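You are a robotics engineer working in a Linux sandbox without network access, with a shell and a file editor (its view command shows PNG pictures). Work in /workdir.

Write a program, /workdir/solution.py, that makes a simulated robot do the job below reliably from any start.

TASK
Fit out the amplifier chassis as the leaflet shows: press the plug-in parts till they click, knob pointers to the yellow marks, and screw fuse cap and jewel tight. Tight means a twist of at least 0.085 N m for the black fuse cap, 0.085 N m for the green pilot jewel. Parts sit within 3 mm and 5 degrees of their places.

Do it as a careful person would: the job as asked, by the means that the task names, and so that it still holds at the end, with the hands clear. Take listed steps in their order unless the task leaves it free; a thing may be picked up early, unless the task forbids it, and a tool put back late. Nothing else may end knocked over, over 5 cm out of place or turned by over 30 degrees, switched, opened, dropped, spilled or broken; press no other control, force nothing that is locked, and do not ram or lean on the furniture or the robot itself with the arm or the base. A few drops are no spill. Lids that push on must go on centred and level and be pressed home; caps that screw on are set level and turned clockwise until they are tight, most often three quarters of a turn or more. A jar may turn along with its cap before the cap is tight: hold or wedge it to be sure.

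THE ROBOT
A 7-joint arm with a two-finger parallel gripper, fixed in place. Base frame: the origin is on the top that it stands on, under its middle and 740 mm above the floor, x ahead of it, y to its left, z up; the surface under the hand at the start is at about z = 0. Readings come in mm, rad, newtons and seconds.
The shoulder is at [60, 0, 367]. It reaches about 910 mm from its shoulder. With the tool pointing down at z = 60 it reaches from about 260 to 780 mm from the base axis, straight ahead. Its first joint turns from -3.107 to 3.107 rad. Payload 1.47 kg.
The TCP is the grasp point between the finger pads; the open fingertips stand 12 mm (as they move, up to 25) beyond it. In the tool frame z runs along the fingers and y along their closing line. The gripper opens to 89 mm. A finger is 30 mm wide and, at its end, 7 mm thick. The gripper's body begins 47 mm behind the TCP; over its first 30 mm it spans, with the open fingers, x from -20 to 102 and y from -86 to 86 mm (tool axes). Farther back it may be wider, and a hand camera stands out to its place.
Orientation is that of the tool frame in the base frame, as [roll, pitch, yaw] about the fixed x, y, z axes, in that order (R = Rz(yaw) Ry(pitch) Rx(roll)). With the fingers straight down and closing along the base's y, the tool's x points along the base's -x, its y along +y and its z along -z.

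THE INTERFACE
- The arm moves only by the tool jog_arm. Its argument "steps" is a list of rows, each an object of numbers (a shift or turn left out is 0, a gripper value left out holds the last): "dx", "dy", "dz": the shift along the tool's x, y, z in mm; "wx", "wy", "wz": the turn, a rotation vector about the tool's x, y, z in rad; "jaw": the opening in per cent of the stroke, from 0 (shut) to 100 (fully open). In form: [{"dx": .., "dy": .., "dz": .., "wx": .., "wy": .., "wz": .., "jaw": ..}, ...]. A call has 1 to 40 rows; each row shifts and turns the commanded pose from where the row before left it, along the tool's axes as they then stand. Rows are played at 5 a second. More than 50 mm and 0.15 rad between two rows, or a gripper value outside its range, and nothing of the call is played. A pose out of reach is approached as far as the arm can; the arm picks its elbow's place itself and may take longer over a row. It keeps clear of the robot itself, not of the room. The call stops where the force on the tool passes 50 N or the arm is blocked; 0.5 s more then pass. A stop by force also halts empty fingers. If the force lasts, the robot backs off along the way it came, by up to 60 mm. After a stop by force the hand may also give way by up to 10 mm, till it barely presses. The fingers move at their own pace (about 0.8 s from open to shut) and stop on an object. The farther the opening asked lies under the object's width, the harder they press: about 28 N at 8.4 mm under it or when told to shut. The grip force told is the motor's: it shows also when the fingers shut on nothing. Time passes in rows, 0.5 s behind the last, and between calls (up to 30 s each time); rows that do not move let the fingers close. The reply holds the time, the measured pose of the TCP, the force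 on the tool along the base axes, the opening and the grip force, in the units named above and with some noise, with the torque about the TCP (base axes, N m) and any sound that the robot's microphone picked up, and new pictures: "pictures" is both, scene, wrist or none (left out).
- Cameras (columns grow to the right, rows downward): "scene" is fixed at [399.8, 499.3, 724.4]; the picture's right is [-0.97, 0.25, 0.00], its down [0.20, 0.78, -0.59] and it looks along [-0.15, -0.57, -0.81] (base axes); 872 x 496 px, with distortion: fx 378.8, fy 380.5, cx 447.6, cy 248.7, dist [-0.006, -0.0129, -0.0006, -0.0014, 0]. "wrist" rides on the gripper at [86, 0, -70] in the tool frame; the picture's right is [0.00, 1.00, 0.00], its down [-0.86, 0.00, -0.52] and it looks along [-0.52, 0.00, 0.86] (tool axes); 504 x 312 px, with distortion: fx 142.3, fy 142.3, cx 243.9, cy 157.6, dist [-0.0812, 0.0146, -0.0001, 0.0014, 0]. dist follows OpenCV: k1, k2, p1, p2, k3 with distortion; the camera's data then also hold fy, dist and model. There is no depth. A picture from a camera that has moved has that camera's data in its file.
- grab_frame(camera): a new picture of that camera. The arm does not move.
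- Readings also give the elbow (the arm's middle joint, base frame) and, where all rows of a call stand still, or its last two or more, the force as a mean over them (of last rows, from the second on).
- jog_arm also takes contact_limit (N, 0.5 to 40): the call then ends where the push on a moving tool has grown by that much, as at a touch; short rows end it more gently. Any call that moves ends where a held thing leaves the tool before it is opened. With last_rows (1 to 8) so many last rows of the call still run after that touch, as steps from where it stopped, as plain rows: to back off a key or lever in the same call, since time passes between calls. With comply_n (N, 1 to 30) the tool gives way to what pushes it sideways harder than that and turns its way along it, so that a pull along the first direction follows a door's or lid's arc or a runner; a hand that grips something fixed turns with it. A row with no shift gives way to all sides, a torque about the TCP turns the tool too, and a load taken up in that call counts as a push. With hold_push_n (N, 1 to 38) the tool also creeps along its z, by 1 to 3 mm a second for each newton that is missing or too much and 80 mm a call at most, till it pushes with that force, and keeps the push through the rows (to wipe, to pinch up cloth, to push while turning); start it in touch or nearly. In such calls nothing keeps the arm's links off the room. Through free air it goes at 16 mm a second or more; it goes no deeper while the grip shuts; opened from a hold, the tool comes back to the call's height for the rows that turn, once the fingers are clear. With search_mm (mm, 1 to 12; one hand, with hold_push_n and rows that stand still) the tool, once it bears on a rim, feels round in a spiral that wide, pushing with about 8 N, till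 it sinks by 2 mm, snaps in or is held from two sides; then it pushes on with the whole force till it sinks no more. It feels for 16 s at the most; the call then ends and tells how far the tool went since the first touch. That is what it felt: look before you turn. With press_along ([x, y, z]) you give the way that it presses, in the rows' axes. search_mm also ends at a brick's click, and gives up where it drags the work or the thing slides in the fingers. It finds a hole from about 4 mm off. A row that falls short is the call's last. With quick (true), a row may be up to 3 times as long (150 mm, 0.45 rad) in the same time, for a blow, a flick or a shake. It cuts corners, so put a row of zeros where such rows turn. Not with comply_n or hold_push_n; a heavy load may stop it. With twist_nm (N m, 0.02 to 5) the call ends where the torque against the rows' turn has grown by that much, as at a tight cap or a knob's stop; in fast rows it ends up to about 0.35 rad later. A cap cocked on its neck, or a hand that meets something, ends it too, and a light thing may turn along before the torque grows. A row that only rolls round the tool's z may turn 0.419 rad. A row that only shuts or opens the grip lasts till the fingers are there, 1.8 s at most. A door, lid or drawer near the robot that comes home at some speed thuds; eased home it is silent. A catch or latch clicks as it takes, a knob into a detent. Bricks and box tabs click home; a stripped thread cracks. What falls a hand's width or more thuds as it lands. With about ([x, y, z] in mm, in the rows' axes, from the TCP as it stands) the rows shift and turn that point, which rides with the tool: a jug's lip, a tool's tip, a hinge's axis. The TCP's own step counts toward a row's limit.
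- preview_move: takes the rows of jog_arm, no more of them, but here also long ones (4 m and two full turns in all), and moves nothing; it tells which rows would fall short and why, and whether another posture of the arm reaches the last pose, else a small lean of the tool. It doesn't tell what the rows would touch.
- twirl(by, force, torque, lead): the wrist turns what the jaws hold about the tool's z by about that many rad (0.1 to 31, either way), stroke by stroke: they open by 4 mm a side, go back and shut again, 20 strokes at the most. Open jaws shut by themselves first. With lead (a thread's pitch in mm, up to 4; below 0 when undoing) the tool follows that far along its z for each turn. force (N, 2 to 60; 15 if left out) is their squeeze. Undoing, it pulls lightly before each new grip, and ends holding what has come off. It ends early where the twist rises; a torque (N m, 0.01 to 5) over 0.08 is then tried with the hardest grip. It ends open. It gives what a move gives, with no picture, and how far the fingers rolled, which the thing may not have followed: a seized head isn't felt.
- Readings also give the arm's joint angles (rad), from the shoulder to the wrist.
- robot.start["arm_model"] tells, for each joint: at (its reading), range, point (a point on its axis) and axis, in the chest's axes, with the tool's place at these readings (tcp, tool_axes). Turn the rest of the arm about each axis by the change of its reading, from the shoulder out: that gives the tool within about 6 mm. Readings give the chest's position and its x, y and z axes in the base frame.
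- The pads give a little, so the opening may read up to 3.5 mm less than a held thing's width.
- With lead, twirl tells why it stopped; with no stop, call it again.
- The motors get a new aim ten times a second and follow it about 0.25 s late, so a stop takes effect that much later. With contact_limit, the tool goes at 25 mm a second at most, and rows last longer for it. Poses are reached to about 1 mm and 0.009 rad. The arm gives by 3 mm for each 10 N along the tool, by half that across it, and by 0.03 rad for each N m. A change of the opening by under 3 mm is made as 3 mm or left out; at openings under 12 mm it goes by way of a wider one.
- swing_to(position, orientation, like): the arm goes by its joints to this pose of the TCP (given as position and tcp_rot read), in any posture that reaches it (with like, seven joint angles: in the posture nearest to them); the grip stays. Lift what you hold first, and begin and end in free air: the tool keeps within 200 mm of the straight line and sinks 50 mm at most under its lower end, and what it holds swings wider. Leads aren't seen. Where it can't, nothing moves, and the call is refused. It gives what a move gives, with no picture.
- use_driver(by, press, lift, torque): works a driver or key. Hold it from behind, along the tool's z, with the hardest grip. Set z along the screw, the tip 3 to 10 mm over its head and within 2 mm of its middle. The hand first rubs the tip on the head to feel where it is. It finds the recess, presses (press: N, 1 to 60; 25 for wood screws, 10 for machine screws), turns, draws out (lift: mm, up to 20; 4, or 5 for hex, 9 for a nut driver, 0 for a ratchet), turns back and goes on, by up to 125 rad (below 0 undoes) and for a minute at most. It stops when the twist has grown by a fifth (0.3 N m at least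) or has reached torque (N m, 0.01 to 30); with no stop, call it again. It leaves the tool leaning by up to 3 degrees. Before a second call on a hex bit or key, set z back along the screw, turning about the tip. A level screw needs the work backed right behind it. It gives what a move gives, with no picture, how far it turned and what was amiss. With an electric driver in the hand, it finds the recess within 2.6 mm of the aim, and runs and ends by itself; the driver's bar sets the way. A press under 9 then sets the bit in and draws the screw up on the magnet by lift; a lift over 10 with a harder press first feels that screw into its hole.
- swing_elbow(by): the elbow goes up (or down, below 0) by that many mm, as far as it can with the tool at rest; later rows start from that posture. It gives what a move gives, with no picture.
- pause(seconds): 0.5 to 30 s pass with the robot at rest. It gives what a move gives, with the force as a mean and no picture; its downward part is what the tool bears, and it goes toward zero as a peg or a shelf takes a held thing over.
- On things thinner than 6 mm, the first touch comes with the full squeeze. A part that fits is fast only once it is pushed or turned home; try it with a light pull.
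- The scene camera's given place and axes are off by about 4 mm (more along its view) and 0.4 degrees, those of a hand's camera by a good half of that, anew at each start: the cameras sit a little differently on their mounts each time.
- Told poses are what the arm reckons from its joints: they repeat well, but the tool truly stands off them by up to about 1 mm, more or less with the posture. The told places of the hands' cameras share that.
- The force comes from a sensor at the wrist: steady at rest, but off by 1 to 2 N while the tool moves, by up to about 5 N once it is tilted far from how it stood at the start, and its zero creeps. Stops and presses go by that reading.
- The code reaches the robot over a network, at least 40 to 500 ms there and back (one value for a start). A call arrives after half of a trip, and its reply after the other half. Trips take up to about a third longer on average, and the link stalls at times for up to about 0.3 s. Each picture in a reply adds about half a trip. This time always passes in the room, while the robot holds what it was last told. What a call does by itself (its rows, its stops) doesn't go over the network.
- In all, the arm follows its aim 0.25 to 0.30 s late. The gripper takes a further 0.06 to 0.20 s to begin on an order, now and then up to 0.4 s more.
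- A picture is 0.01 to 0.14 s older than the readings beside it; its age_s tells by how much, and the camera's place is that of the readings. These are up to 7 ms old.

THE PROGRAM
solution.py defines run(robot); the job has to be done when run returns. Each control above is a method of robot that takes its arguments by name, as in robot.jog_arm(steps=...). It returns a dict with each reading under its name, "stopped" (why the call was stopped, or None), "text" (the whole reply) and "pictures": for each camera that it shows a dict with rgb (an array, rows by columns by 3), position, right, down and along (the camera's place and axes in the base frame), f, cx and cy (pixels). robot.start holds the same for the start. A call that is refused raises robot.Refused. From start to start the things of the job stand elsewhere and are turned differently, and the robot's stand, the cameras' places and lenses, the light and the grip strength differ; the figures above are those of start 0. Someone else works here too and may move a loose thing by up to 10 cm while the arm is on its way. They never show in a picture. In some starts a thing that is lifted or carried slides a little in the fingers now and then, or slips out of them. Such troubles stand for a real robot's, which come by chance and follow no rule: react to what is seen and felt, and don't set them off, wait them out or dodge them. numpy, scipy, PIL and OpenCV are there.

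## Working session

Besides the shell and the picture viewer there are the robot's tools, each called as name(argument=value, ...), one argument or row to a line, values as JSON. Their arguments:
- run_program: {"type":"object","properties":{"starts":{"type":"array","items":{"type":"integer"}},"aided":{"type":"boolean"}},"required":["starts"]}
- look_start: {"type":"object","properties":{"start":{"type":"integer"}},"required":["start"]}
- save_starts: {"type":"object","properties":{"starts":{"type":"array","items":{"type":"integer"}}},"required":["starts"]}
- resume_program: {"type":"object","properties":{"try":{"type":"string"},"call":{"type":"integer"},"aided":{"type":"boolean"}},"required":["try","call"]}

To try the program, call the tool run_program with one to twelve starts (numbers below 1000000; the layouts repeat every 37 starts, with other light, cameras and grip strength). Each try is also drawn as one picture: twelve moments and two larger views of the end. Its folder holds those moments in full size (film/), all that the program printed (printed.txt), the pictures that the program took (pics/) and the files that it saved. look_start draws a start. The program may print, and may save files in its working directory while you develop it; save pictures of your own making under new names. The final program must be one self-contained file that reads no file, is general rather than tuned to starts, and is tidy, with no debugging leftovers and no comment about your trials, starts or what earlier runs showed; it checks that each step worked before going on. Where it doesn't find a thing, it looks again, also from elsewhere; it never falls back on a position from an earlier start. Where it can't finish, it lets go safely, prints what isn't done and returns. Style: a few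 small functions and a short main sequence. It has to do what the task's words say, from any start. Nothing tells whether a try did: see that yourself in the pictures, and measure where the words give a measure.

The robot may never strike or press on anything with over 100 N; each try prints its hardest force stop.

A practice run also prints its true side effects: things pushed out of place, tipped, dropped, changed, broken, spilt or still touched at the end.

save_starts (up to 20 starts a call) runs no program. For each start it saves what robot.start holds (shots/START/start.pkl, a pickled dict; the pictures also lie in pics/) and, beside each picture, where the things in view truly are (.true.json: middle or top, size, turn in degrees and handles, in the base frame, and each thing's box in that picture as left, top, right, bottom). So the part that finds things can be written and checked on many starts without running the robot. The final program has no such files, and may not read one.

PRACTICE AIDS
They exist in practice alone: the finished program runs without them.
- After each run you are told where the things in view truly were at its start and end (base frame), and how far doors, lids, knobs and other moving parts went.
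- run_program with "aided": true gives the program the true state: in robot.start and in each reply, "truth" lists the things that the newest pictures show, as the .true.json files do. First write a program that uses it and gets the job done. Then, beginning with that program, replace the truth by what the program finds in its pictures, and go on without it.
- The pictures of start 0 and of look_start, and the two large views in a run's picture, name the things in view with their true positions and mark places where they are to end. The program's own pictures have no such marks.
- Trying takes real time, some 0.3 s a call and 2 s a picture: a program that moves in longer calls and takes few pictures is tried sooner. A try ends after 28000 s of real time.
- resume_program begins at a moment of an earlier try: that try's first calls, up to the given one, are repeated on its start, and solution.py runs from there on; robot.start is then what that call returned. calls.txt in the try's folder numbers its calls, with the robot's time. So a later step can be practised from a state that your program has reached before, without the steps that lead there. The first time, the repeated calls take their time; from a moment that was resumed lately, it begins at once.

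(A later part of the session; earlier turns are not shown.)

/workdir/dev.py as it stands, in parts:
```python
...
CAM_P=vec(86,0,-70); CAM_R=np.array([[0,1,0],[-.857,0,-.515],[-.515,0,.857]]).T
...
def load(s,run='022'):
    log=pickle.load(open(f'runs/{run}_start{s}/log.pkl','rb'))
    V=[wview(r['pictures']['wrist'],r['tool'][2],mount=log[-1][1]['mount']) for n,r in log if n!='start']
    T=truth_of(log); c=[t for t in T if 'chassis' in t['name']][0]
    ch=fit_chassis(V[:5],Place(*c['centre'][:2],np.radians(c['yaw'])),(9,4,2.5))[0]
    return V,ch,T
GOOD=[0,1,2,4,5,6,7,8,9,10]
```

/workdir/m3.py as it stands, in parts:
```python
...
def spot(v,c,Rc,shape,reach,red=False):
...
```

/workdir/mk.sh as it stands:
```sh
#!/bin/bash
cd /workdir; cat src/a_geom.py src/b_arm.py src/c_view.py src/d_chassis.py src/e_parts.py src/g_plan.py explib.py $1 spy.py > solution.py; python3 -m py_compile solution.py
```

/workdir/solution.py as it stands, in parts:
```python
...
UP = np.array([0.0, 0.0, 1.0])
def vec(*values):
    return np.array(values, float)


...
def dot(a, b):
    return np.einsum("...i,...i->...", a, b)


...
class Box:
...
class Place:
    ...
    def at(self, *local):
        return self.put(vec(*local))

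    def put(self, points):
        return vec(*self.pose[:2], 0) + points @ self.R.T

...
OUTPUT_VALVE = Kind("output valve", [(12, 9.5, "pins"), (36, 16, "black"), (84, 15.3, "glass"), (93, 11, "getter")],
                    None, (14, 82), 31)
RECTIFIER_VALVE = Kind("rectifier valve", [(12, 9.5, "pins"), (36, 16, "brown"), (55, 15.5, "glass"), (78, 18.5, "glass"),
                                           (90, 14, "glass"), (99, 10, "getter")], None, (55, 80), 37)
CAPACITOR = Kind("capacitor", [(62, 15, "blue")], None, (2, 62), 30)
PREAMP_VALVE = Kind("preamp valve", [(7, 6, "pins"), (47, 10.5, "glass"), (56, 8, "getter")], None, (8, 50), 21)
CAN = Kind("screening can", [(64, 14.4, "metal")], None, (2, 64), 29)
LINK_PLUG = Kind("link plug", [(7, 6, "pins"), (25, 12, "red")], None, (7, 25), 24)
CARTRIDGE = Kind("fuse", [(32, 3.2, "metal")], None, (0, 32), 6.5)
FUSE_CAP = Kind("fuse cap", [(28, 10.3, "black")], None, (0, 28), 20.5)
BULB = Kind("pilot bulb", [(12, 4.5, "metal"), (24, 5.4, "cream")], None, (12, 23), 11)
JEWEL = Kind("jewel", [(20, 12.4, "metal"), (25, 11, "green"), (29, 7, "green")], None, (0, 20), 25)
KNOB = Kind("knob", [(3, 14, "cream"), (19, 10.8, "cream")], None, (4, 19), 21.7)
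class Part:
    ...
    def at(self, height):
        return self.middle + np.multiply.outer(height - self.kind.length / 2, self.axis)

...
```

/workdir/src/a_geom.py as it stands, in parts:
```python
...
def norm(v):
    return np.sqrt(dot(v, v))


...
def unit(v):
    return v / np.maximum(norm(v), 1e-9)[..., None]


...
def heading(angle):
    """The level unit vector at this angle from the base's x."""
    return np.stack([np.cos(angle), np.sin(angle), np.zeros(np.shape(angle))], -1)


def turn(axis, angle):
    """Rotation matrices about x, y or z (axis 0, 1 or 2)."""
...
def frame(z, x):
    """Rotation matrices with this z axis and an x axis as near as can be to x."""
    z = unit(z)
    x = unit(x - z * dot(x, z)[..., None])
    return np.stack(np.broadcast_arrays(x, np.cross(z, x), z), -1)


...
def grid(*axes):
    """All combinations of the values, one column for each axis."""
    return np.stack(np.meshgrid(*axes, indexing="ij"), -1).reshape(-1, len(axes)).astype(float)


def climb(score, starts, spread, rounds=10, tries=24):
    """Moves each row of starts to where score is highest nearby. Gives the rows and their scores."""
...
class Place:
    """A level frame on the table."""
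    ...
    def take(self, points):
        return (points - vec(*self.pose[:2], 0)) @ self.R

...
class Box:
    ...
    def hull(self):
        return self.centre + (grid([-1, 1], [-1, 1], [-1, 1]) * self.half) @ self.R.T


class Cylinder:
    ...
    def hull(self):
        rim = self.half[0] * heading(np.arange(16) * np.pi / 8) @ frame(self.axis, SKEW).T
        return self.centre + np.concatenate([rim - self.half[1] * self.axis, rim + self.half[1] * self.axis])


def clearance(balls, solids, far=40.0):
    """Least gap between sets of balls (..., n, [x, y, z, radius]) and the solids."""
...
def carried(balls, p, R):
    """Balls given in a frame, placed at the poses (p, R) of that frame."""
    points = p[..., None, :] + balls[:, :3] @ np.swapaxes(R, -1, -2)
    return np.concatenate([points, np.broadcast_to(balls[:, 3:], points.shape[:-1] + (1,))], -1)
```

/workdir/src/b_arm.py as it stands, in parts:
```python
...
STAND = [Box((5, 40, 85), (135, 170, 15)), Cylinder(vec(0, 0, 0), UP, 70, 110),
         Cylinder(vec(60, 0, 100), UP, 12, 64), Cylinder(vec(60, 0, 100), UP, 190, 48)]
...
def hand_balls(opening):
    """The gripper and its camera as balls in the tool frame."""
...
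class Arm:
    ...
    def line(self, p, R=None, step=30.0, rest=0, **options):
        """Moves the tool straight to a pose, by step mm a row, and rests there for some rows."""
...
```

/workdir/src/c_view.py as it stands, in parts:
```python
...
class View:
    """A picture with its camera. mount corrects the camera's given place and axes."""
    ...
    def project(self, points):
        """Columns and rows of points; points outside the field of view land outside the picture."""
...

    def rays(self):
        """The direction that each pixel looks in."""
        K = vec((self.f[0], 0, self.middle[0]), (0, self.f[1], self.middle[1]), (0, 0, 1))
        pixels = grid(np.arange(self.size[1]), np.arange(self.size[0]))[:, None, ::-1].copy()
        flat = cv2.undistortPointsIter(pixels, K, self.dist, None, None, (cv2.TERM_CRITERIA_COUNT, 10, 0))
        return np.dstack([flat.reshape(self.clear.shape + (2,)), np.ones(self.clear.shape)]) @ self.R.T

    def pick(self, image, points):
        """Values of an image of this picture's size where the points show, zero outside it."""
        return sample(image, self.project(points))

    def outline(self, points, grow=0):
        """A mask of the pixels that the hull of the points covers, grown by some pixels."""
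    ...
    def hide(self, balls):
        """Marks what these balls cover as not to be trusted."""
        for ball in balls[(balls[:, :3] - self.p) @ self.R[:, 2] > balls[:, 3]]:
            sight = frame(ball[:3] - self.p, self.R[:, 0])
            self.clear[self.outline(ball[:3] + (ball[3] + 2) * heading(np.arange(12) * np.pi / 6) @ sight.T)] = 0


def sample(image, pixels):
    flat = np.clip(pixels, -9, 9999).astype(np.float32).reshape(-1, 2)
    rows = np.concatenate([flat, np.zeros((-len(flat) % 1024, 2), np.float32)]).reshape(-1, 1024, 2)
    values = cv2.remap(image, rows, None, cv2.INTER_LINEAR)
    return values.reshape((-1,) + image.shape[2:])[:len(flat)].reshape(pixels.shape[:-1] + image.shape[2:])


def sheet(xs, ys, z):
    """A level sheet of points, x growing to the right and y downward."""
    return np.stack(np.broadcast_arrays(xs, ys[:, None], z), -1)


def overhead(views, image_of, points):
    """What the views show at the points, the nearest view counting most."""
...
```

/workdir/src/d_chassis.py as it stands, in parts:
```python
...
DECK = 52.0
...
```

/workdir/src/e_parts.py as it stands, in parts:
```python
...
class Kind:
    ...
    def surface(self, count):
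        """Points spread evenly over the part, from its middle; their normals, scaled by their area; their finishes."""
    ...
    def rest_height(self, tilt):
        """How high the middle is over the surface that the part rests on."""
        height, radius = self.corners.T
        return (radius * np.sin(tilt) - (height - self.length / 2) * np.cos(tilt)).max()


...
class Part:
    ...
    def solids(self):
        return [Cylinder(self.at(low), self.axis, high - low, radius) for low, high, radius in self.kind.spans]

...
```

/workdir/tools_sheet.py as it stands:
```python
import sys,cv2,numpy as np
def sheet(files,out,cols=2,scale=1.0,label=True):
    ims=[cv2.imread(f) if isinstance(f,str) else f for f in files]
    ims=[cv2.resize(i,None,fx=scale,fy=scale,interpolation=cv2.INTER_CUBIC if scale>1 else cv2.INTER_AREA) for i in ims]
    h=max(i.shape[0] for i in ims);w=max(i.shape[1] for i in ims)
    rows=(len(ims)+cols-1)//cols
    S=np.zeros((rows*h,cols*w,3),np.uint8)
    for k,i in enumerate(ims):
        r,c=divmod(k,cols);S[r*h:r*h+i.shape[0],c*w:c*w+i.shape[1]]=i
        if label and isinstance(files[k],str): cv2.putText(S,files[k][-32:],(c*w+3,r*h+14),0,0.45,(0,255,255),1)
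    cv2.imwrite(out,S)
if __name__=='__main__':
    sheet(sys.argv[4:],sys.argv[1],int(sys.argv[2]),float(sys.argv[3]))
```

View /workdir/v/a.png

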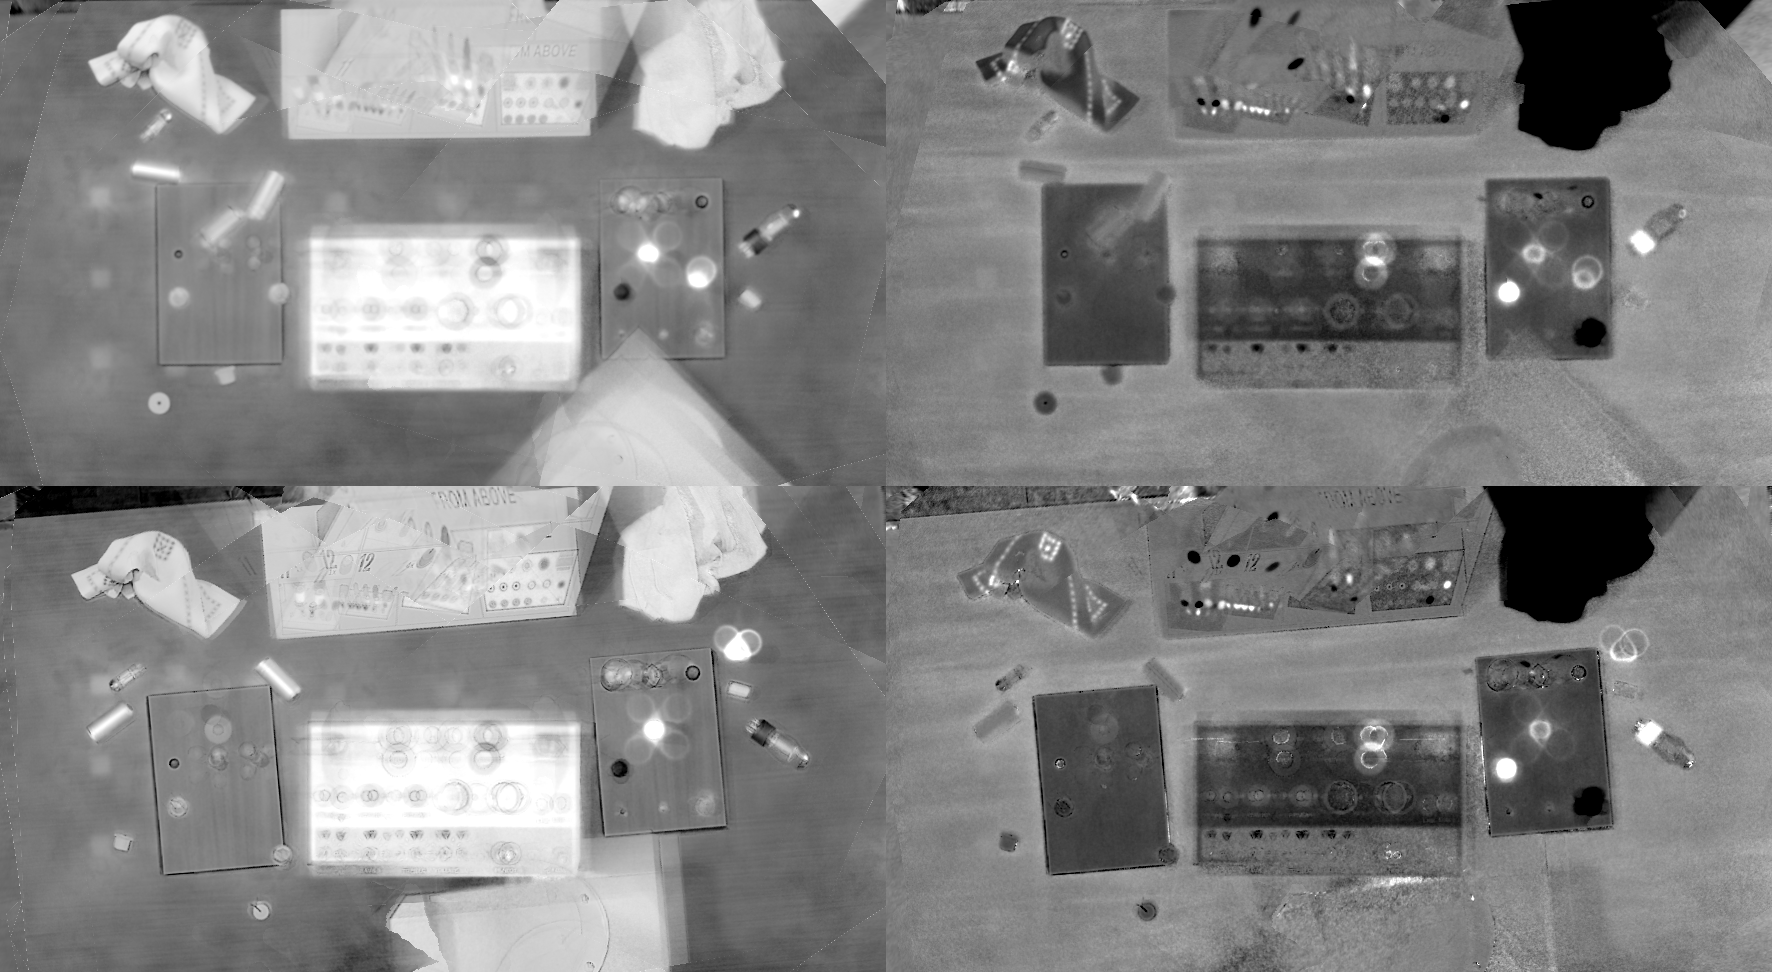

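```bash
cd /workdir; python3 - <<'E'
s=open('src/c_view.py').read()
i=s.index('    def rays(self)'); j=s.index('    def pick(self')
s=s[:i]+s[j:]
open('src/c_view.py','w').write(s)
E
cat > src/f_bench.py <<'E'

# ---------------------------------------------------------------- the bench round the chassis

BLOCK_TOP, BLOCK_HALF = 18.0, vec(85, 125)
HOLES = [[(PREAMP_VALVE, x, 28, 7.5) for x in (-57, 0, 57)],
         [(OUTPUT_VALVE, -57, 92, 11), (OUTPUT_VALVE, 0, 92, 11), (RECTIFIER_VALVE, 57, 92, 11),
          (LINK_PLUG, -57, -33, 7.5), (CARTRIDGE, -57, -93, 4), (BULB, 0, -93, 5.3)]]


def tones(rgb):
    """Paleness, hue and brightness of colours."""
    return np.log(rgb + np.float32(8)) @ np.float32([[-0.6, 0.8, 0], [-0.2, -1.4, 1], [0.8, 0.6, 0]])


class Heap:
    """A crumpled cloth, given by a mask of its footprint over a grid of 4 mm from corner."""

    def __init__(self, mask, place, corner):
        self.place, self.corner = place, corner
        self.map = 4 * (cv2.distanceTransform(1 - mask, cv2.DIST_L2, 5) - cv2.distanceTransform(mask, cv2.DIST_L2, 5))
        cells = place.put(np.c_[12 * np.argwhere(mask[::3, ::3])[:, ::-1] + corner, np.full(mask[::3, ::3].sum(), 18)])
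        self.balls = np.c_[cells, np.full(len(cells), 9)]
        self.centre, self.half = cells.mean(0), np.ptp(cells, axis=0) * 0.7 + 80 * UP

    def distance(self, points):
        cells = np.clip((self.place.take(points)[..., :2] - self.corner) / 4, 0, vec(*self.map.shape[::-1]) - 1)
        return np.maximum(sample(self.map, cells) + np.maximum(points[..., 2] - 30, 0) / 2, points[..., 2] - 105)


def fit_border(image, axes, corner, start, half, edges):
    """The place of a rectangle that is lighter than its surroundings in a map with 2 mm cells from corner.
    edges are the outward directions of the sides that count."""
    t = np.linspace(-0.97, 0.97, 40)[:, None]
    rim = np.concatenate([(edge + t * vec(-edge[1], edge[0])) * half for edge in vec(*edges)])
    outward = np.repeat(vec(*edges), len(t), 0)

    def contrast(poses, reach):
        R = turn(2, poses[..., 2])[..., :2, :2]
        values = [sample(image, (poses[..., None, :2] + (rim + k * outward) @ np.swapaxes(R, -1, -2) - corner) / 2)
                  for k in np.linspace(-reach, reach, 6)]
        return np.tanh(sum(values[:3]) - sum(values[3:])).mean(-1)

    poses = vec(*start, 0) + grid([-20, 20], [-60, -20, 20, 60], [0])
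    for reach in (25, 8, 3):
        poses, scores = climb(lambda x: contrast(x, reach), poses, vec(0.6, 0.6, 0.003) * reach)
    x, y, yaw = poses[scores.argmax()]
    return Place(*axes.at(x, y, 0)[:2], axes.pose[2] + yaw), scores.max()


def leaflet_solids(front):
    """The tent-shaped leaflet whose front edge lies along the x of this place."""
    lean = turn(0, np.radians(-21))
    return [Box(front.put(lean @ vec(0, 15, 142)), (212, 15, 144), front.R @ lean), front.box((0, 150, 134), (212, 55, 134))]


class Bench:
    """What stands on the table besides the parts: the chassis, two blocks, the leaflet and cloths."""

    def __init__(self, views, chassis):
        self.chassis, corner = chassis, vec(-680, -300)
        points = chassis.put(sheet(np.arange(corner[0], 680, 2), np.arange(corner[1], 460, 2), BLOCK_TOP))
        seen = overhead(views, lambda view: tones(view.rgb), points)
        self.wood = np.median(seen[40:230, np.r_[30:130, 550:650]].reshape(-1, 3), 0)
        pale, hue, bright = np.moveaxis(seen - self.wood, -1, 0)
        blocks = [fit_border(np.clip(-8 * hue, 0, 0.7) + bright, chassis, corner, (x, 20), BLOCK_HALF,
                             [(1, 0), (-1, 0), (0, 1), (0, -1)]) for x in (-310, 310)]
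        front = fit_border(3 * np.clip(pale, 0, 0.3), chassis, corner, (0, 230), vec(210, 20), [(1, 0), (-1, 0), (0, -1)])
        self.blocks, self.scores = [block[0] for block in blocks], [blocks[0][1], blocks[1][1], front[1]]
        self.front = Place(*front[0].at(0, -20, 0)[:2], front[0].pose[2])
        self.leaflet = leaflet_solids(self.front)
        self.body = [chassis.box((0, 0, DECK / 2), (190, 100, DECK / 2)), chassis.box((-156, 66, 77), (30, 34, 25)),
                     chassis.box((151, 66, 77), (39, 34, 25))]
        apart = clearance(np.dstack([points, 0 * pale])[::2, ::2, None], self.leaflet + self.body + STAND, 99) > 35
        mask = cv2.morphologyEx((apart & (pale[::2, ::2] > 0.2)).astype(np.uint8), cv2.MORPH_OPEN, np.ones((3, 3)))
        count, labels, stats, _ = cv2.connectedComponentsWithStats(mask)
        self.cloths = [Heap((labels == i).astype(np.uint8), chassis, corner) for i in range(1, count) if stats[i, 4] > 500]
        self.slabs = [block.box((0, 0, BLOCK_TOP / 2), (*BLOCK_HALF, BLOCK_TOP / 2)) for block in self.blocks]
        self.holes = [(kind, block.at(x, y, BLOCK_TOP), radius)
                      for block, holes in zip(self.blocks, HOLES) for kind, x, y, radius in holes]
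        self.solids = self.body + self.slabs + self.leaflet + self.cloths
E
cat >> dev.py <<'E'
for f in ('f_bench',): exec(open(f'/workdir/src/{f}.py').read())
def wview(pic,opening=88.9,mount=np.zeros(6)):
    v=View(pic,mount); R=v.told_R@CAM_R.T; p=v.told_p-R@CAM_P
    v.hide(carried(hand_balls(opening),p,R))
    for s in STAND: v.clear[v.outline(s.hull(),2)]=0
    return v
E
cat > t1.py <<'E'
from dev import *
ims=[]
for s in GOOD:
    V,ch,T=load(s); t=time.time(); b=Bench(V,ch); t=time.time()-t
    print(s,round(t,1),np.round(b.scores,2),[k.pose for k in b.blocks],b.blocks[0].take(b.blocks[1].at(0,0,0))[:2],b.blocks[0].take(b.front.at(0,0,0))[:2],np.degrees(b.front.pose[2]-b.blocks[0].pose[2]).round(1),[len(c.balls) for c in b.cloths],b.wood)
    if s in(0,5,10):
      for v in (V[0],V[16],V[6]):
        im=v.rgb[...,::-1].copy()
        for so in b.leaflet[:1]+b.body+b.slabs: cv2.drawContours(im,cv2.findContours(v.outline(so.hull()).astype(np.uint8),0,1)[0],-1,(0,255,0))
        for c in b.cloths: v.hide(c.balls)
        im[v.clear==0]//=2; ims.append(im)
tile(ims,'v/a.png',3,1.2)
E
python3 t1.py
```

```text
0 0.8 [0.88 0.91 0.7 ] [array([621.62, 213.58,  -2.35]), array([ 183.49, -225.2 ,   -2.36])] [620.07  -1.12] [310.19 185.82] -0.3 [256, 124] [-0.62  0.02  4.67]
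1 0.8 [0.88 0.91 0.82] [array([289.68, 388.74,  -1.57]), array([ 288.23, -229.84,   -1.57])] [618.58  -0.5 ] [326.09 189.93] 0.1 [118, 328] [-0.65 -0.02  4.7 ]
2 0.9 [0.88 0.9  0.74] [array([550.74, 142.8 ,  -2.36]), array([ 112.25, -296.34,   -2.36])] [620.58  -0.07] [311.06 188.2 ] 0.1 [384, 120] [-0.63  0.04  4.71]
4 0.8 [0.91 0.93 0.79] [array([289.53, 590.98,  -1.57]), array([289.67, -29.47,  -1.57])] [620.45   0.16] [309.13 196.28] -0.3 [314, 119] [-0.64  0.03  4.69]
5 0.8 [0.88 0.92 0.83] [array([290.  , 488.53,  -1.58]), array([ 289.12, -131.49,   -1.57])] [620.01   3.31] [308.74 190.86] 0.3 [289, 120] [-0.63 -0.04  5.03]
6 0.8 [0.91 0.88 0.69] [array([290.16, 491.25,  -1.57]), array([ 290.93, -128.85,   -1.57])] [620.1    0.67] [309.97 190.26] 0.2 [236, 116, 126] [-0.65 -0.    4.74]
7 0.8 [0.9  0.91 0.69] [array([291.35, 590.42,  -1.57]), array([291.43, -29.53,  -1.57])] [619.95   0.17] [290.25 188.88] -0.5 [291, 114] [-0.67 -0.01  4.66]
8 0.8 [0.91 0.94 0.63] [array([290.26, 389.17,  -1.57]), array([ 289.1 , -231.01,   -1.57])] [620.18  -1.81] [305.17 189.41] -1.5 [130, 303] [-0.64  0.01  4.76]
9 0.8 [0.88 0.93 0.86] [array([291.  , 490.65,  -1.57]), array([ 290.72, -129.52,   -1.57])] [620.17   0.38] [310.04 189.29] 0.2 [291, 112, 116] [-0.66  0.    4.7 ]
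10 0.8 [0.93 0.95 0.68] [array([291.56, 490.6 ,  -1.58]), array([ 291.29, -130.5 ,   -1.57])] [621.09   2.5 ] [310.23 188.81] -0.0 [86, 105, 223] [-0.65  0.01  4.61]
```

View /workdir/v/a.png

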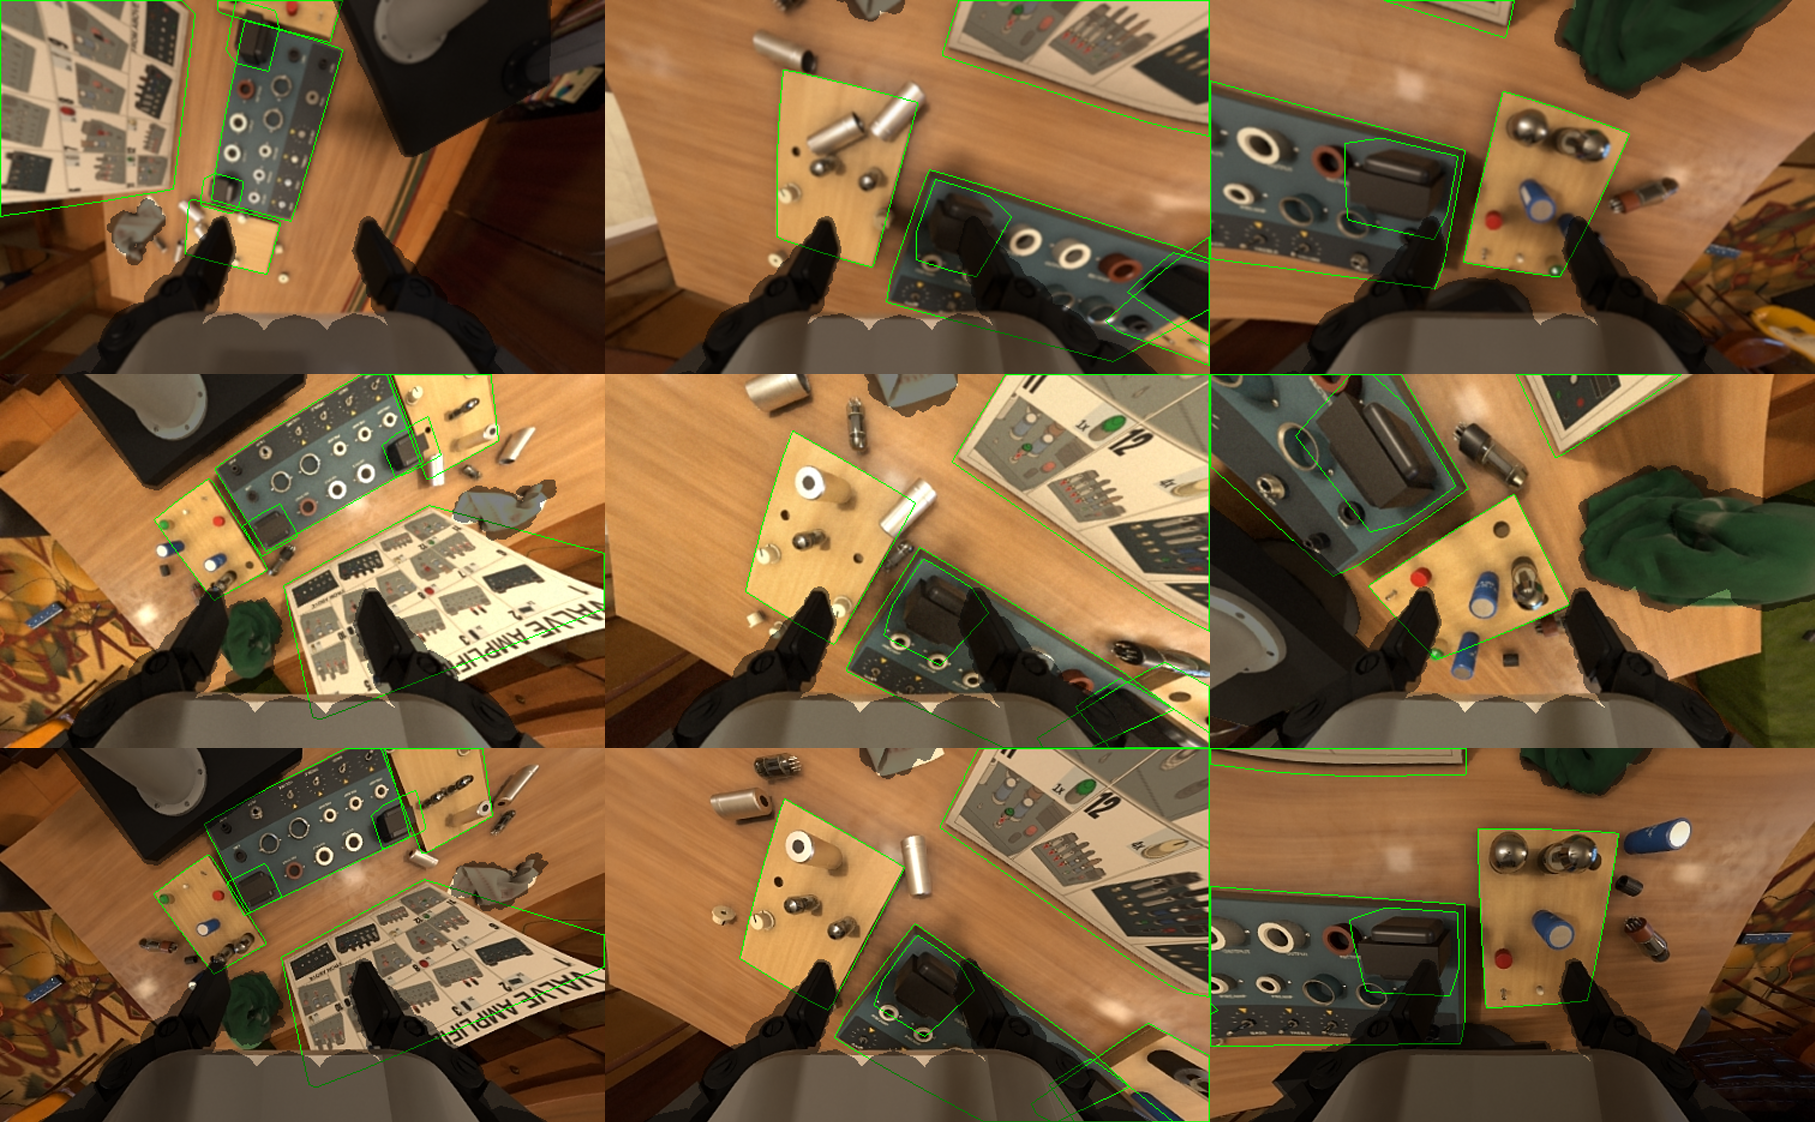

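```bash
cd /workdir; cat > t1.py <<'E'
from dev import *
V,ch,T=load(5); b=Bench(V,ch)
c=(b.blocks[0].pose+b.blocks[1].pose)/2; B=Place(*c)
def rect(v,y0,lean,u,w):
    P=B.put(vec(0,y0,0)+u[None,:,None]*vec(1,0,0)+w[:,None,None]*vec(0,np.sin(lean),np.cos(lean)))
    return v.pick(v.rgb,P).astype(float),v.pick(v.clear,P)
u=np.arange(-190,190,3.); w=np.arange(240,20,-3.); best=[]
for y0 in np.arange(190,225,2.):
  for lean in np.radians(np.arange(14,36,1.)):
    R=[rect(v,y0,lean,u,w) for v in V[:7]+V[15:17]]; S=sum(r[0][...,1]*r[1] for r in R); N=sum(r[1].astype(float) for r in R); M=S/np.maximum(N,1)
    best.append((sum((((r[0][...,1]-M)**2)*r[1]).sum() for r in R)/np.maximum(N-1,0).sum(),y0,np.degrees(lean)))
print(sorted(best)[:3]); _,y0,lean=min(best)
u=np.arange(-260,260,1.); w=np.arange(340,-30,-1.)
ims=[rect(v,y0,np.radians(lean),u,w)[0].astype(np.uint8)[...,::-1].copy() for v in (V[0],V[5],V[15])]
for im in ims:
    for k in range(0,340,20): cv2.line(im,(0,340-k),(14 if k%100 else 40,340-k),(0,255,0))
    for k in (-210,210): cv2.line(im,(260+k,0),(260+k,370),(0,255,0))
for z in (52,92,102):
    im=overhead([V[1],V[2],V[15],V[16]],lambda v:v.rgb,ch.put(sheet(np.arange(-210,-110,.4),np.arange(130,-10,-.4),z)))
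    im2=overhead([V[3],V[4],V[5],V[6]],lambda v:v.rgb,ch.put(sheet(np.arange(100,208,.4),np.arange(130,-10,-.4),z)))
    im=(np.hstack([im,im2])*1.8).clip(0,255).astype(np.uint8)[...,::-1].copy()
    cv2.rectangle(im,(int((210-186)/.4),int(30/.4)),(int((210-126)/.4),int(98/.4)),(0,255,0)); cv2.rectangle(im,(250+int(12/.4),int(30/.4)),(250+int(90/.4),int(98/.4)),(0,255,0)); ims.append(im)
tile(ims,'v/a.png',3,1)
E
python3 t1.py
```

```text
[(np.float64(184.4926434223541), np.float64(192.0), np.float64(29.000000000000004)), (np.float64(197.98075770217238), np.float64(190.0), np.float64(29.999999999999996)), (np.float64(205.03955217645583), np.float64(194.0), np.float64(27.0))]
```

View /workdir/v/a.png

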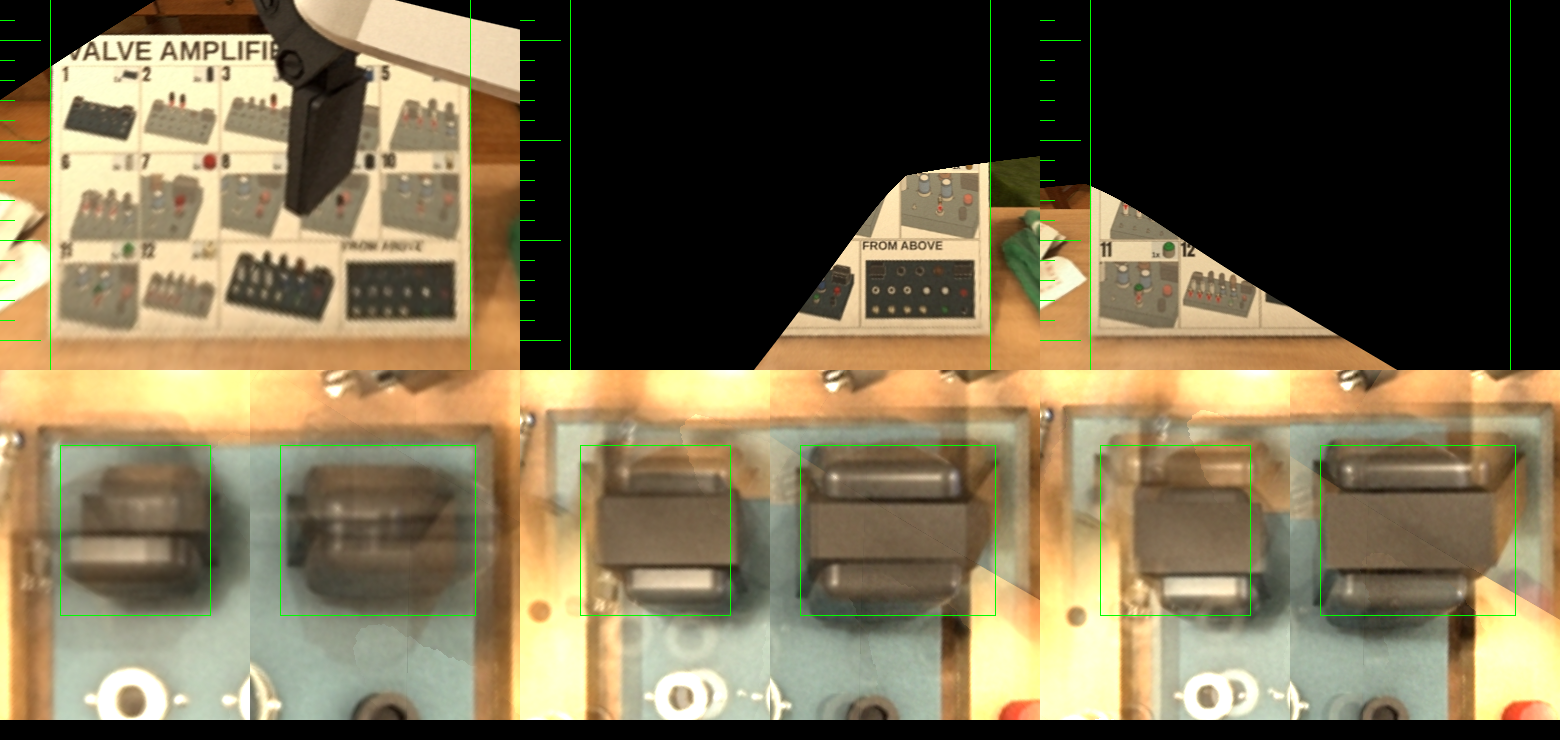

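```bash
cd /workdir; python3 - <<'E'
s=open('src/f_bench.py').read()
s=s.replace('''    lean = turn(0, np.radians(-21))
    return [Box(front.put(lean @ vec(0, 15, 142)), (212, 15, 144), front.R @ lean), front.box((0, 150, 134), (212, 55, 134))]''','''    lean = turn(0, np.radians(-29))
    return [Box(front.put(lean @ vec(0, 6, 152)), (218, 8, 155), front.R @ lean), front.box((0, 130, 55), (218, 68, 55))]''')
s=s.replace("(0, 230), vec(210, 20)","(0, 220), vec(210, 8)").replace("at(0, -20, 0)","at(0, -17, 0)")
s=s.replace('''chassis.box((-156, 66, 77), (30, 34, 25)),
                     chassis.box((151, 66, 77), (39, 34, 25))]''','''chassis.box((-151, 65, 74), (28, 29, 24)),
                     chassis.box((148, 65, 77), (35, 31, 25))]''')
s+='''
    def level(self, points):
        """The height of what lies under the points: table, block or chassis."""
        z = np.zeros(points.shape[:-1])
        for box in self.slabs + self.body[:1]:
            z[(np.abs((points - box.centre) @ box.R)[..., :2] < box.half[:2]).all(-1)] = 2 * box.half[2]
        return z
'''
open('src/f_bench.py','w').write(s)
E
cat > src/g_sight.py <<'E'

# ---------------------------------------------------------------- finding parts

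NEUTRAL, GRAIN = 128, 20.0


def likelihood(tone, mixture):
    total = np.float32(0)
    for share, *numbers in mixture:
        mean, spread = np.float32(numbers[:3]), np.float32(numbers[3:])
        offset = (tone - mean) / spread
        total = total + np.float32(share / spread.prod()) / (1 + dot(offset, offset) / 8) ** 5
    return total


def relative_tones(view, bench):
    """The picture's tones next to those of the table's wood in the same light."""
    tone = (tones(view.rgb) - bench.wood).astype(np.float32)
    pale, hue, bright = cv2.split(tone[::4, ::4])
    woody = ((np.abs(pale) < 0.13) & (np.abs(hue + 0.04) < 0.08) & (bright > -1) & (view.clear[::4, ::4] > 0)).astype(np.float32)
    light = [cv2.GaussianBlur(layer, (0, 0), 10) + 0.02 * layer.mean() for layer in (woody * (bright + 2.8 * hue), woody)]
    tone[..., 2] -= cv2.resize(light[0] / (light[1] + 1e-6), tone.shape[1::-1])
    return tone


def weigh(view, bench, known=()):
    """Notes for each pixel and finish how much likelier that finish is there than the background."""
    tone = relative_tones(view, bench)
    on_chassis = np.any([view.outline(box.hull(), 3) for box in bench.body], 0)
    within = cv2.erode(np.any([view.outline(box.hull()) for box in bench.body], 0).astype(np.uint8), np.ones((7, 7))) > 0
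    background = likelihood(tone, WOOD) * ~within + likelihood(tone, PAINT) * on_chassis
    for _, centre, radius in bench.holes:
        hole = view.outline(Cylinder(centre, UP, 0, radius).hull(), 1)
        background[hole] += likelihood(tone[hole], FINISHES["hole"])
    ratios = [np.log((likelihood(tone, finish) + 0.04 * background + 4) / (background + 4)) for finish in FINISHES.values()]
    view.evidence = np.clip(NEUTRAL + GRAIN * np.array(ratios), 0, 255).astype(np.uint8)
    for cloth in bench.cloths:
        view.hide(cloth.balls)
    view.clear[view.outline(bench.leaflet[0].hull(), 1)] = 0
    view.evidence[:, view.clear == 0] = NEUTRAL
    view.evidence[:, [0, -1]] = view.evidence[:, :, [0, -1]] = NEUTRAL


def evidence_at(view, evidence, points, finishes):
    pixels = view.project(points)
    np.clip(pixels, 0, np.float32(view.size - 1), out=pixels)
    pixels[..., 1] += np.float32(finishes * view.size[1])
    return (sample(evidence.reshape(-1, evidence.shape[-1]), pixels) - np.float32(NEUTRAL)) / np.float32(GRAIN)


def view_weights(views, points):
    """How much each view has a say about the points: (views, points)."""
    around = points[:, None] + vec((9, 9, 9), (-9, -9, 9), (9, -9, 0), (-9, 9, 0))
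    weights = np.array([view.pick(view.clear, around).mean(1) * (200 / np.maximum(norm(points - view.p), 200)) ** 4
                        for view in views])
    weights *= weights > 0.2 * weights.max(0)
    return weights / (weights.sum(0) + 0.02)


def support(kind, middles, axes, views, layers, weights, count):
    """The area over which the views agree with parts in these poses (sets, poses, 3), weighted by how well."""
    local, normals, finishes = kind.surface(count)
    R = np.swapaxes(frame(axes, SKEW), -1, -2).astype(np.float32)
    points, normals = np.float32(middles)[..., None, :] + np.float32(local) @ R, np.float32(normals) @ R
    mirror, area = finishes == list(FINISHES).index("metal"), float(norm(normals[0, 0, 0]))
    total = np.zeros(middles.shape[:-1])
    for view, layer, weight in zip(views, layers, weights):
        near = weight > 0
        if near.any():
            toward = unit(np.float32(view.p) - points[near])
            facing = np.maximum(dot(toward, normals[near]), 0)
            facing *= np.where(mirror, np.clip(1 + 2 * facing * normals[near][..., 2] / area ** 2 - toward[..., 2], 0.2, 1), 1)
            total[near] += weight[near, None] * dot(facing, evidence_at(view, layer, points[near], finishes))
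    return total


def axis_of(tilt, azimuth):
    return heading(azimuth) * np.sin(tilt)[..., None] + UP * np.cos(tilt)[..., None]


def resting_poses(kind, spots, bench):
    """Poses (x, y, z, tilt, azimuth) in which the part can rest at each spot."""
    ways = [(0, 0), (np.pi, 0)] + [(kind.tilt, azimuth) for azimuth in np.arange(16) * np.pi / 8]
    poses = np.array([np.c_[spots[:, :2], bench.level(spots) + kind.rest_height(tilt), np.tile((tilt, azimuth), (len(spots), 1))]
                      for tilt, azimuth in ways])
    return np.swapaxes(poses, 0, 1)


def thinned(points, scores, apart, most):
    """Indices of the best points that keep apart from each other."""
    kept, left = [], np.argsort(-scores)
    while len(left) and len(kept) < most:
        kept.append(left[0])
        left = left[norm(points[left] - points[left[0]]) > apart]
    return np.array(kept, int)


def candidates(kind, spots, views, layers, bench, most):
    """The likeliest poses of a kind of part near the spots."""
    def scores(poses, weights, count):
        return support(kind, poses[..., :3], axis_of(poses[..., 3], poses[..., 4]), views, layers, weights, count)

    weights = view_weights(views, spots)
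    hint = np.max([sum(weight * evidence_at(view, layer, np.float32(spots + UP * z), finish)
                       for view, layer, weight in zip(views, layers, weights))
                   for finish in set(kind.finishes[1:]) - {list(FINISHES).index("hole")}
                   for z in (kind.radius, kind.length - 2)], 0)
    best = thinned(spots, hint, kind.radius / 2, 30 * most)
    poses = resting_poses(kind, spots[best], bench)
    score = scores(poses, weights[:, best], 60).ravel()
    poses = poses.reshape(-1, 5)
    poses = poses[thinned(np.c_[poses[:, :3], kind.length / 3 * axis_of(*poses[:, 3:].T)], score, kind.length / 3.5, 4 * most)]
    holes = [np.r_[centre + UP * (kind.length / 2 - kind.sunk), 0, 0] for holder, centre, _ in bench.holes if holder is kind]
    poses = np.array(holes + list(poses))
    weights = view_weights(views, poses[:, :3])
    spread = np.outer(np.arange(len(poses)) >= len(holes), vec(4, 4, 0, 0, 0.2))[:, None]
    poses, score = climb(lambda x: scores(x, weights, 120), poses, spread, 6, 16)
    free, free_score = climb(lambda x: scores(x, weights, 120), poses, vec(3, 3, 3, 0.15, 0.2), 8, 24)
    better = free_score > 1.15 * np.abs(score)
    poses[better] = free[better]
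    return [Part(kind, pose[:3], axis_of(*pose[3:])) for pose in poses]


def find_parts(wanted, views, bench, area):
    """Finds parts of the wanted kinds, one for each entry, at the level points of area."""
    layers = [view.evidence.copy() for view in views]
    spots = area + UP * bench.level(area)[:, None]
    weights = view_weights(views, spots)
    busy = np.max([sum(weight * evidence_at(view, layer.max(0, keepdims=True), np.float32(spots + UP * z), 0)
                       for view, layer, weight in zip(views, layers, weights)) for z in (4, 15, 28, 60)], 0)
    spots, wanted, found = spots[busy > 1], list(wanted), []
    options = [part for kind in dict.fromkeys(wanted) for part in candidates(kind, spots, views, layers, bench, 2 + wanted.count(kind))]

    def rate(part):
        part.score = support(part.kind, part.middle[None, None], part.axis[None, None], views, layers,
                             view_weights(views, part.middle[None]), 300)[0, 0]

    for part in options:
        rate(part)
    while options:
        best = max(options, key=lambda part: part.score)
        found.append(best)
        wanted.remove(best.kind)
        for view, layer in zip(views, layers):
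            layer[:, view.outline(best.hull(), 1)] = NEUTRAL
        options = [part for part in options if part.kind in wanted and clearance(np.r_[part.middle, 0][None], best.solids()) > 2]
        for part in options:
            if norm(part.middle - best.middle) < 110:
                rate(part)
    return found
E
cat >> dev.py <<'E'
for f in ('g_sight',): exec(open(f'/workdir/src/{f}.py').read())
def wview(pic,opening=88.9,mount=np.zeros(6)):
    v=View(pic,mount); R=v.told_R@CAM_R.T; p=v.told_p-R@CAM_P
    v.hide(carried(hand_balls(opening),p,R)); v.clear[int(v.project(p+R@vec(31,0,-48))[1]):]=0
    for s in STAND: v.clear[v.outline(s.hull(),2)]=0
    return v
ALL=[OUTPUT_VALVE]*2+[RECTIFIER_VALVE]+[CAPACITOR]*2+[PREAMP_VALVE]*3+[CAN]*3+[LINK_PLUG,CARTRIDGE,FUSE_CAP,BULB,JEWEL]+[KNOB]*4
def tkind(t):
    for k in ALL[::-1]:
        if t['name'].endswith(k.name): return k
def draw(v,parts,scale=1):
    im=cv2.resize(v.rgb[...,::-1],None,fx=scale,fy=scale,interpolation=cv2.INTER_CUBIC)
    for p in parts:
        if norm(p.middle-v.p)>450: continue
        px=(v.project(p.hull())+.5)*scale-.5; cv2.polylines(im,[cv2.convexHull(np.int32(px*16))],True,(0,255,0),1,cv2.LINE_AA,4)
        t=np.int32((v.project(p.at(p.kind.length))+.5)*scale); cv2.circle(im,tuple(t.tolist()),2,(255,0,255),-1); cv2.putText(im,p.kind.name[:3],(int(t[0])+8,int(t[1])),0,.4,(0,255,255))
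    return im
def area_of(ch): return ch.put(grid(np.arange(-620,620,5),np.arange(-280,300,5),[0]))
E
cat > t1.py <<'E'
from dev import *
ims=[]
for s in map(int,sys.argv[1:]):
    V,ch,T=load(s); b=Bench(V,ch); t0=time.time()
    for v in V: weigh(v,b)
    t1=time.time(); P=find_parts(ALL,V,b,area_of(ch)); print(s,t1-t0,time.time()-t1)
    for p in P:
        tt=[t for t in T if tkind(t) is p.kind]; t=min(tt,key=lambda t:norm(vec(*t['centre'])-p.middle)) if tt else None
        print(f'  {p.kind.name:16}',round(p.score),ch.take(p.middle).round(),round(np.degrees(np.arccos(p.axis[2]))),(p.middle-t['centre'],t['tilt']) if t else '')
    ims+=[draw(V[12],P,1.7),draw(V[22],P,1.7)]
tile(ims,'v/a.png',2,1)
E
python3 t1.py 0 5
```

```text
0 2.814769744873047 4.093367338180542
  screening can    5638 [-211.  315.   16.] 69 (array([  84.42, -138.6 ,  -16.27]), 91)
  screening can    4917 [-248.  155.   33.] 91 (array([-1.28,  1.39,  0.85]), 91)
  screening can    3985 [-309.  113.   32.] 90 (array([-1.78, -0.79,  0.4 ]), 90)
  rectifier valve  3666 [458. 107.  19.] 86 (array([-0.84,  2.65,  0.58]), 86)
  capacitor        2888 [286.  75.  49.] 0 (array([0.02, 0.46, 0.  ]), 0)
  capacitor        2601 [357.  40.  49.] 0 (array([0.21, 0.22, 0.  ]), 0)
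  preamp valve     2496 [-399.  261.    7.] 84 (array([-0.54, -2.85, -4.31]), 90)
  knob             2459 [-398. -134.   10.] 180 (array([-0.26,  1.42, -0.5 ]), 180)
  output valve     2106 [-217.  312.   49.] 23 (array([448.45, 207.18,  -4.17]), 0)
  fuse cap         1519 [430.  12.  10.] 90 
  output valve     1423 [189. 307.  16.] 93 (array([155.21, -72.72, -37.34]), 0)
  jewel            1236 [-402.  194.   12.] 90 
  link plug        695 [250.  21.  24.] 0 
  preamp valve     559 [-316.   83.   43.] 18 (array([ 6.76, -2.99,  2.27]), 0)
  preamp valve     356 [-257.   76.   40.] 0 (array([-0.74,  1.41, -0.5 ]), 0)
  pilot bulb       207 [307. -37.  23.] 1 
  fuse             -117 [251. -39.  21.] 0 (array([-0.11,  0.82,  0.  ]), 0)
5 3.1068952083587646 3.4584462642669678
  screening can    5693 [-193.  305.   16.] 63 (array([171.6 , -36.93, -16.33]), 90)
  screening can    4701 [-228.  135.   32.] 90 (array([ 1.64, -1.95,  0.4 ]), 90)
  output valve     4571 [179. 141.  16.] 90 (array([-2.43, -1.31,  0.  ]), 90)
  rectifier valve  4100 [423. 129.  19.] 86 (array([ 0.22, -1.89,  0.58]), 86)
  screening can    3793 [-430.  180.   14.] 90 (array([ 1.42, -1.81,  0.4 ]), 90)
  capacitor        3067 [306.  63.  49.] 0 (array([ 0.14, -2.17,  0.  ]), 0)
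  capacitor        2950 [381. -18.  49.] 0 (array([ 0.01, -1.99,  0.  ]), 0)
  preamp valve     2175 [-326.  180.   11.] 90 (array([-4.26, -2.03, -0.5 ]), 90)
  output valve     2155 [-208.   60.   16.] 90 (array([-83.12, 385.89,   0.  ]), 90)
  fuse cap         1392 [465.   9.  10.] 90 
  link plug        783 [253. -13.  24.] 2 
  pilot bulb       229 [310. -72.  23.] 2 
  preamp valve     146 [-311.   48.   42.] 1 (array([-0.03, -0.84,  0.99]), 0)
  fuse             -93 [253. -73.  21.] 0 (array([-0.8 , -1.36,  0.  ]), 0)
  preamp valve     -873 [-253.   48.   40.] 0 (array([ -0.39, -58.58,  -0.5 ]), 0)
```

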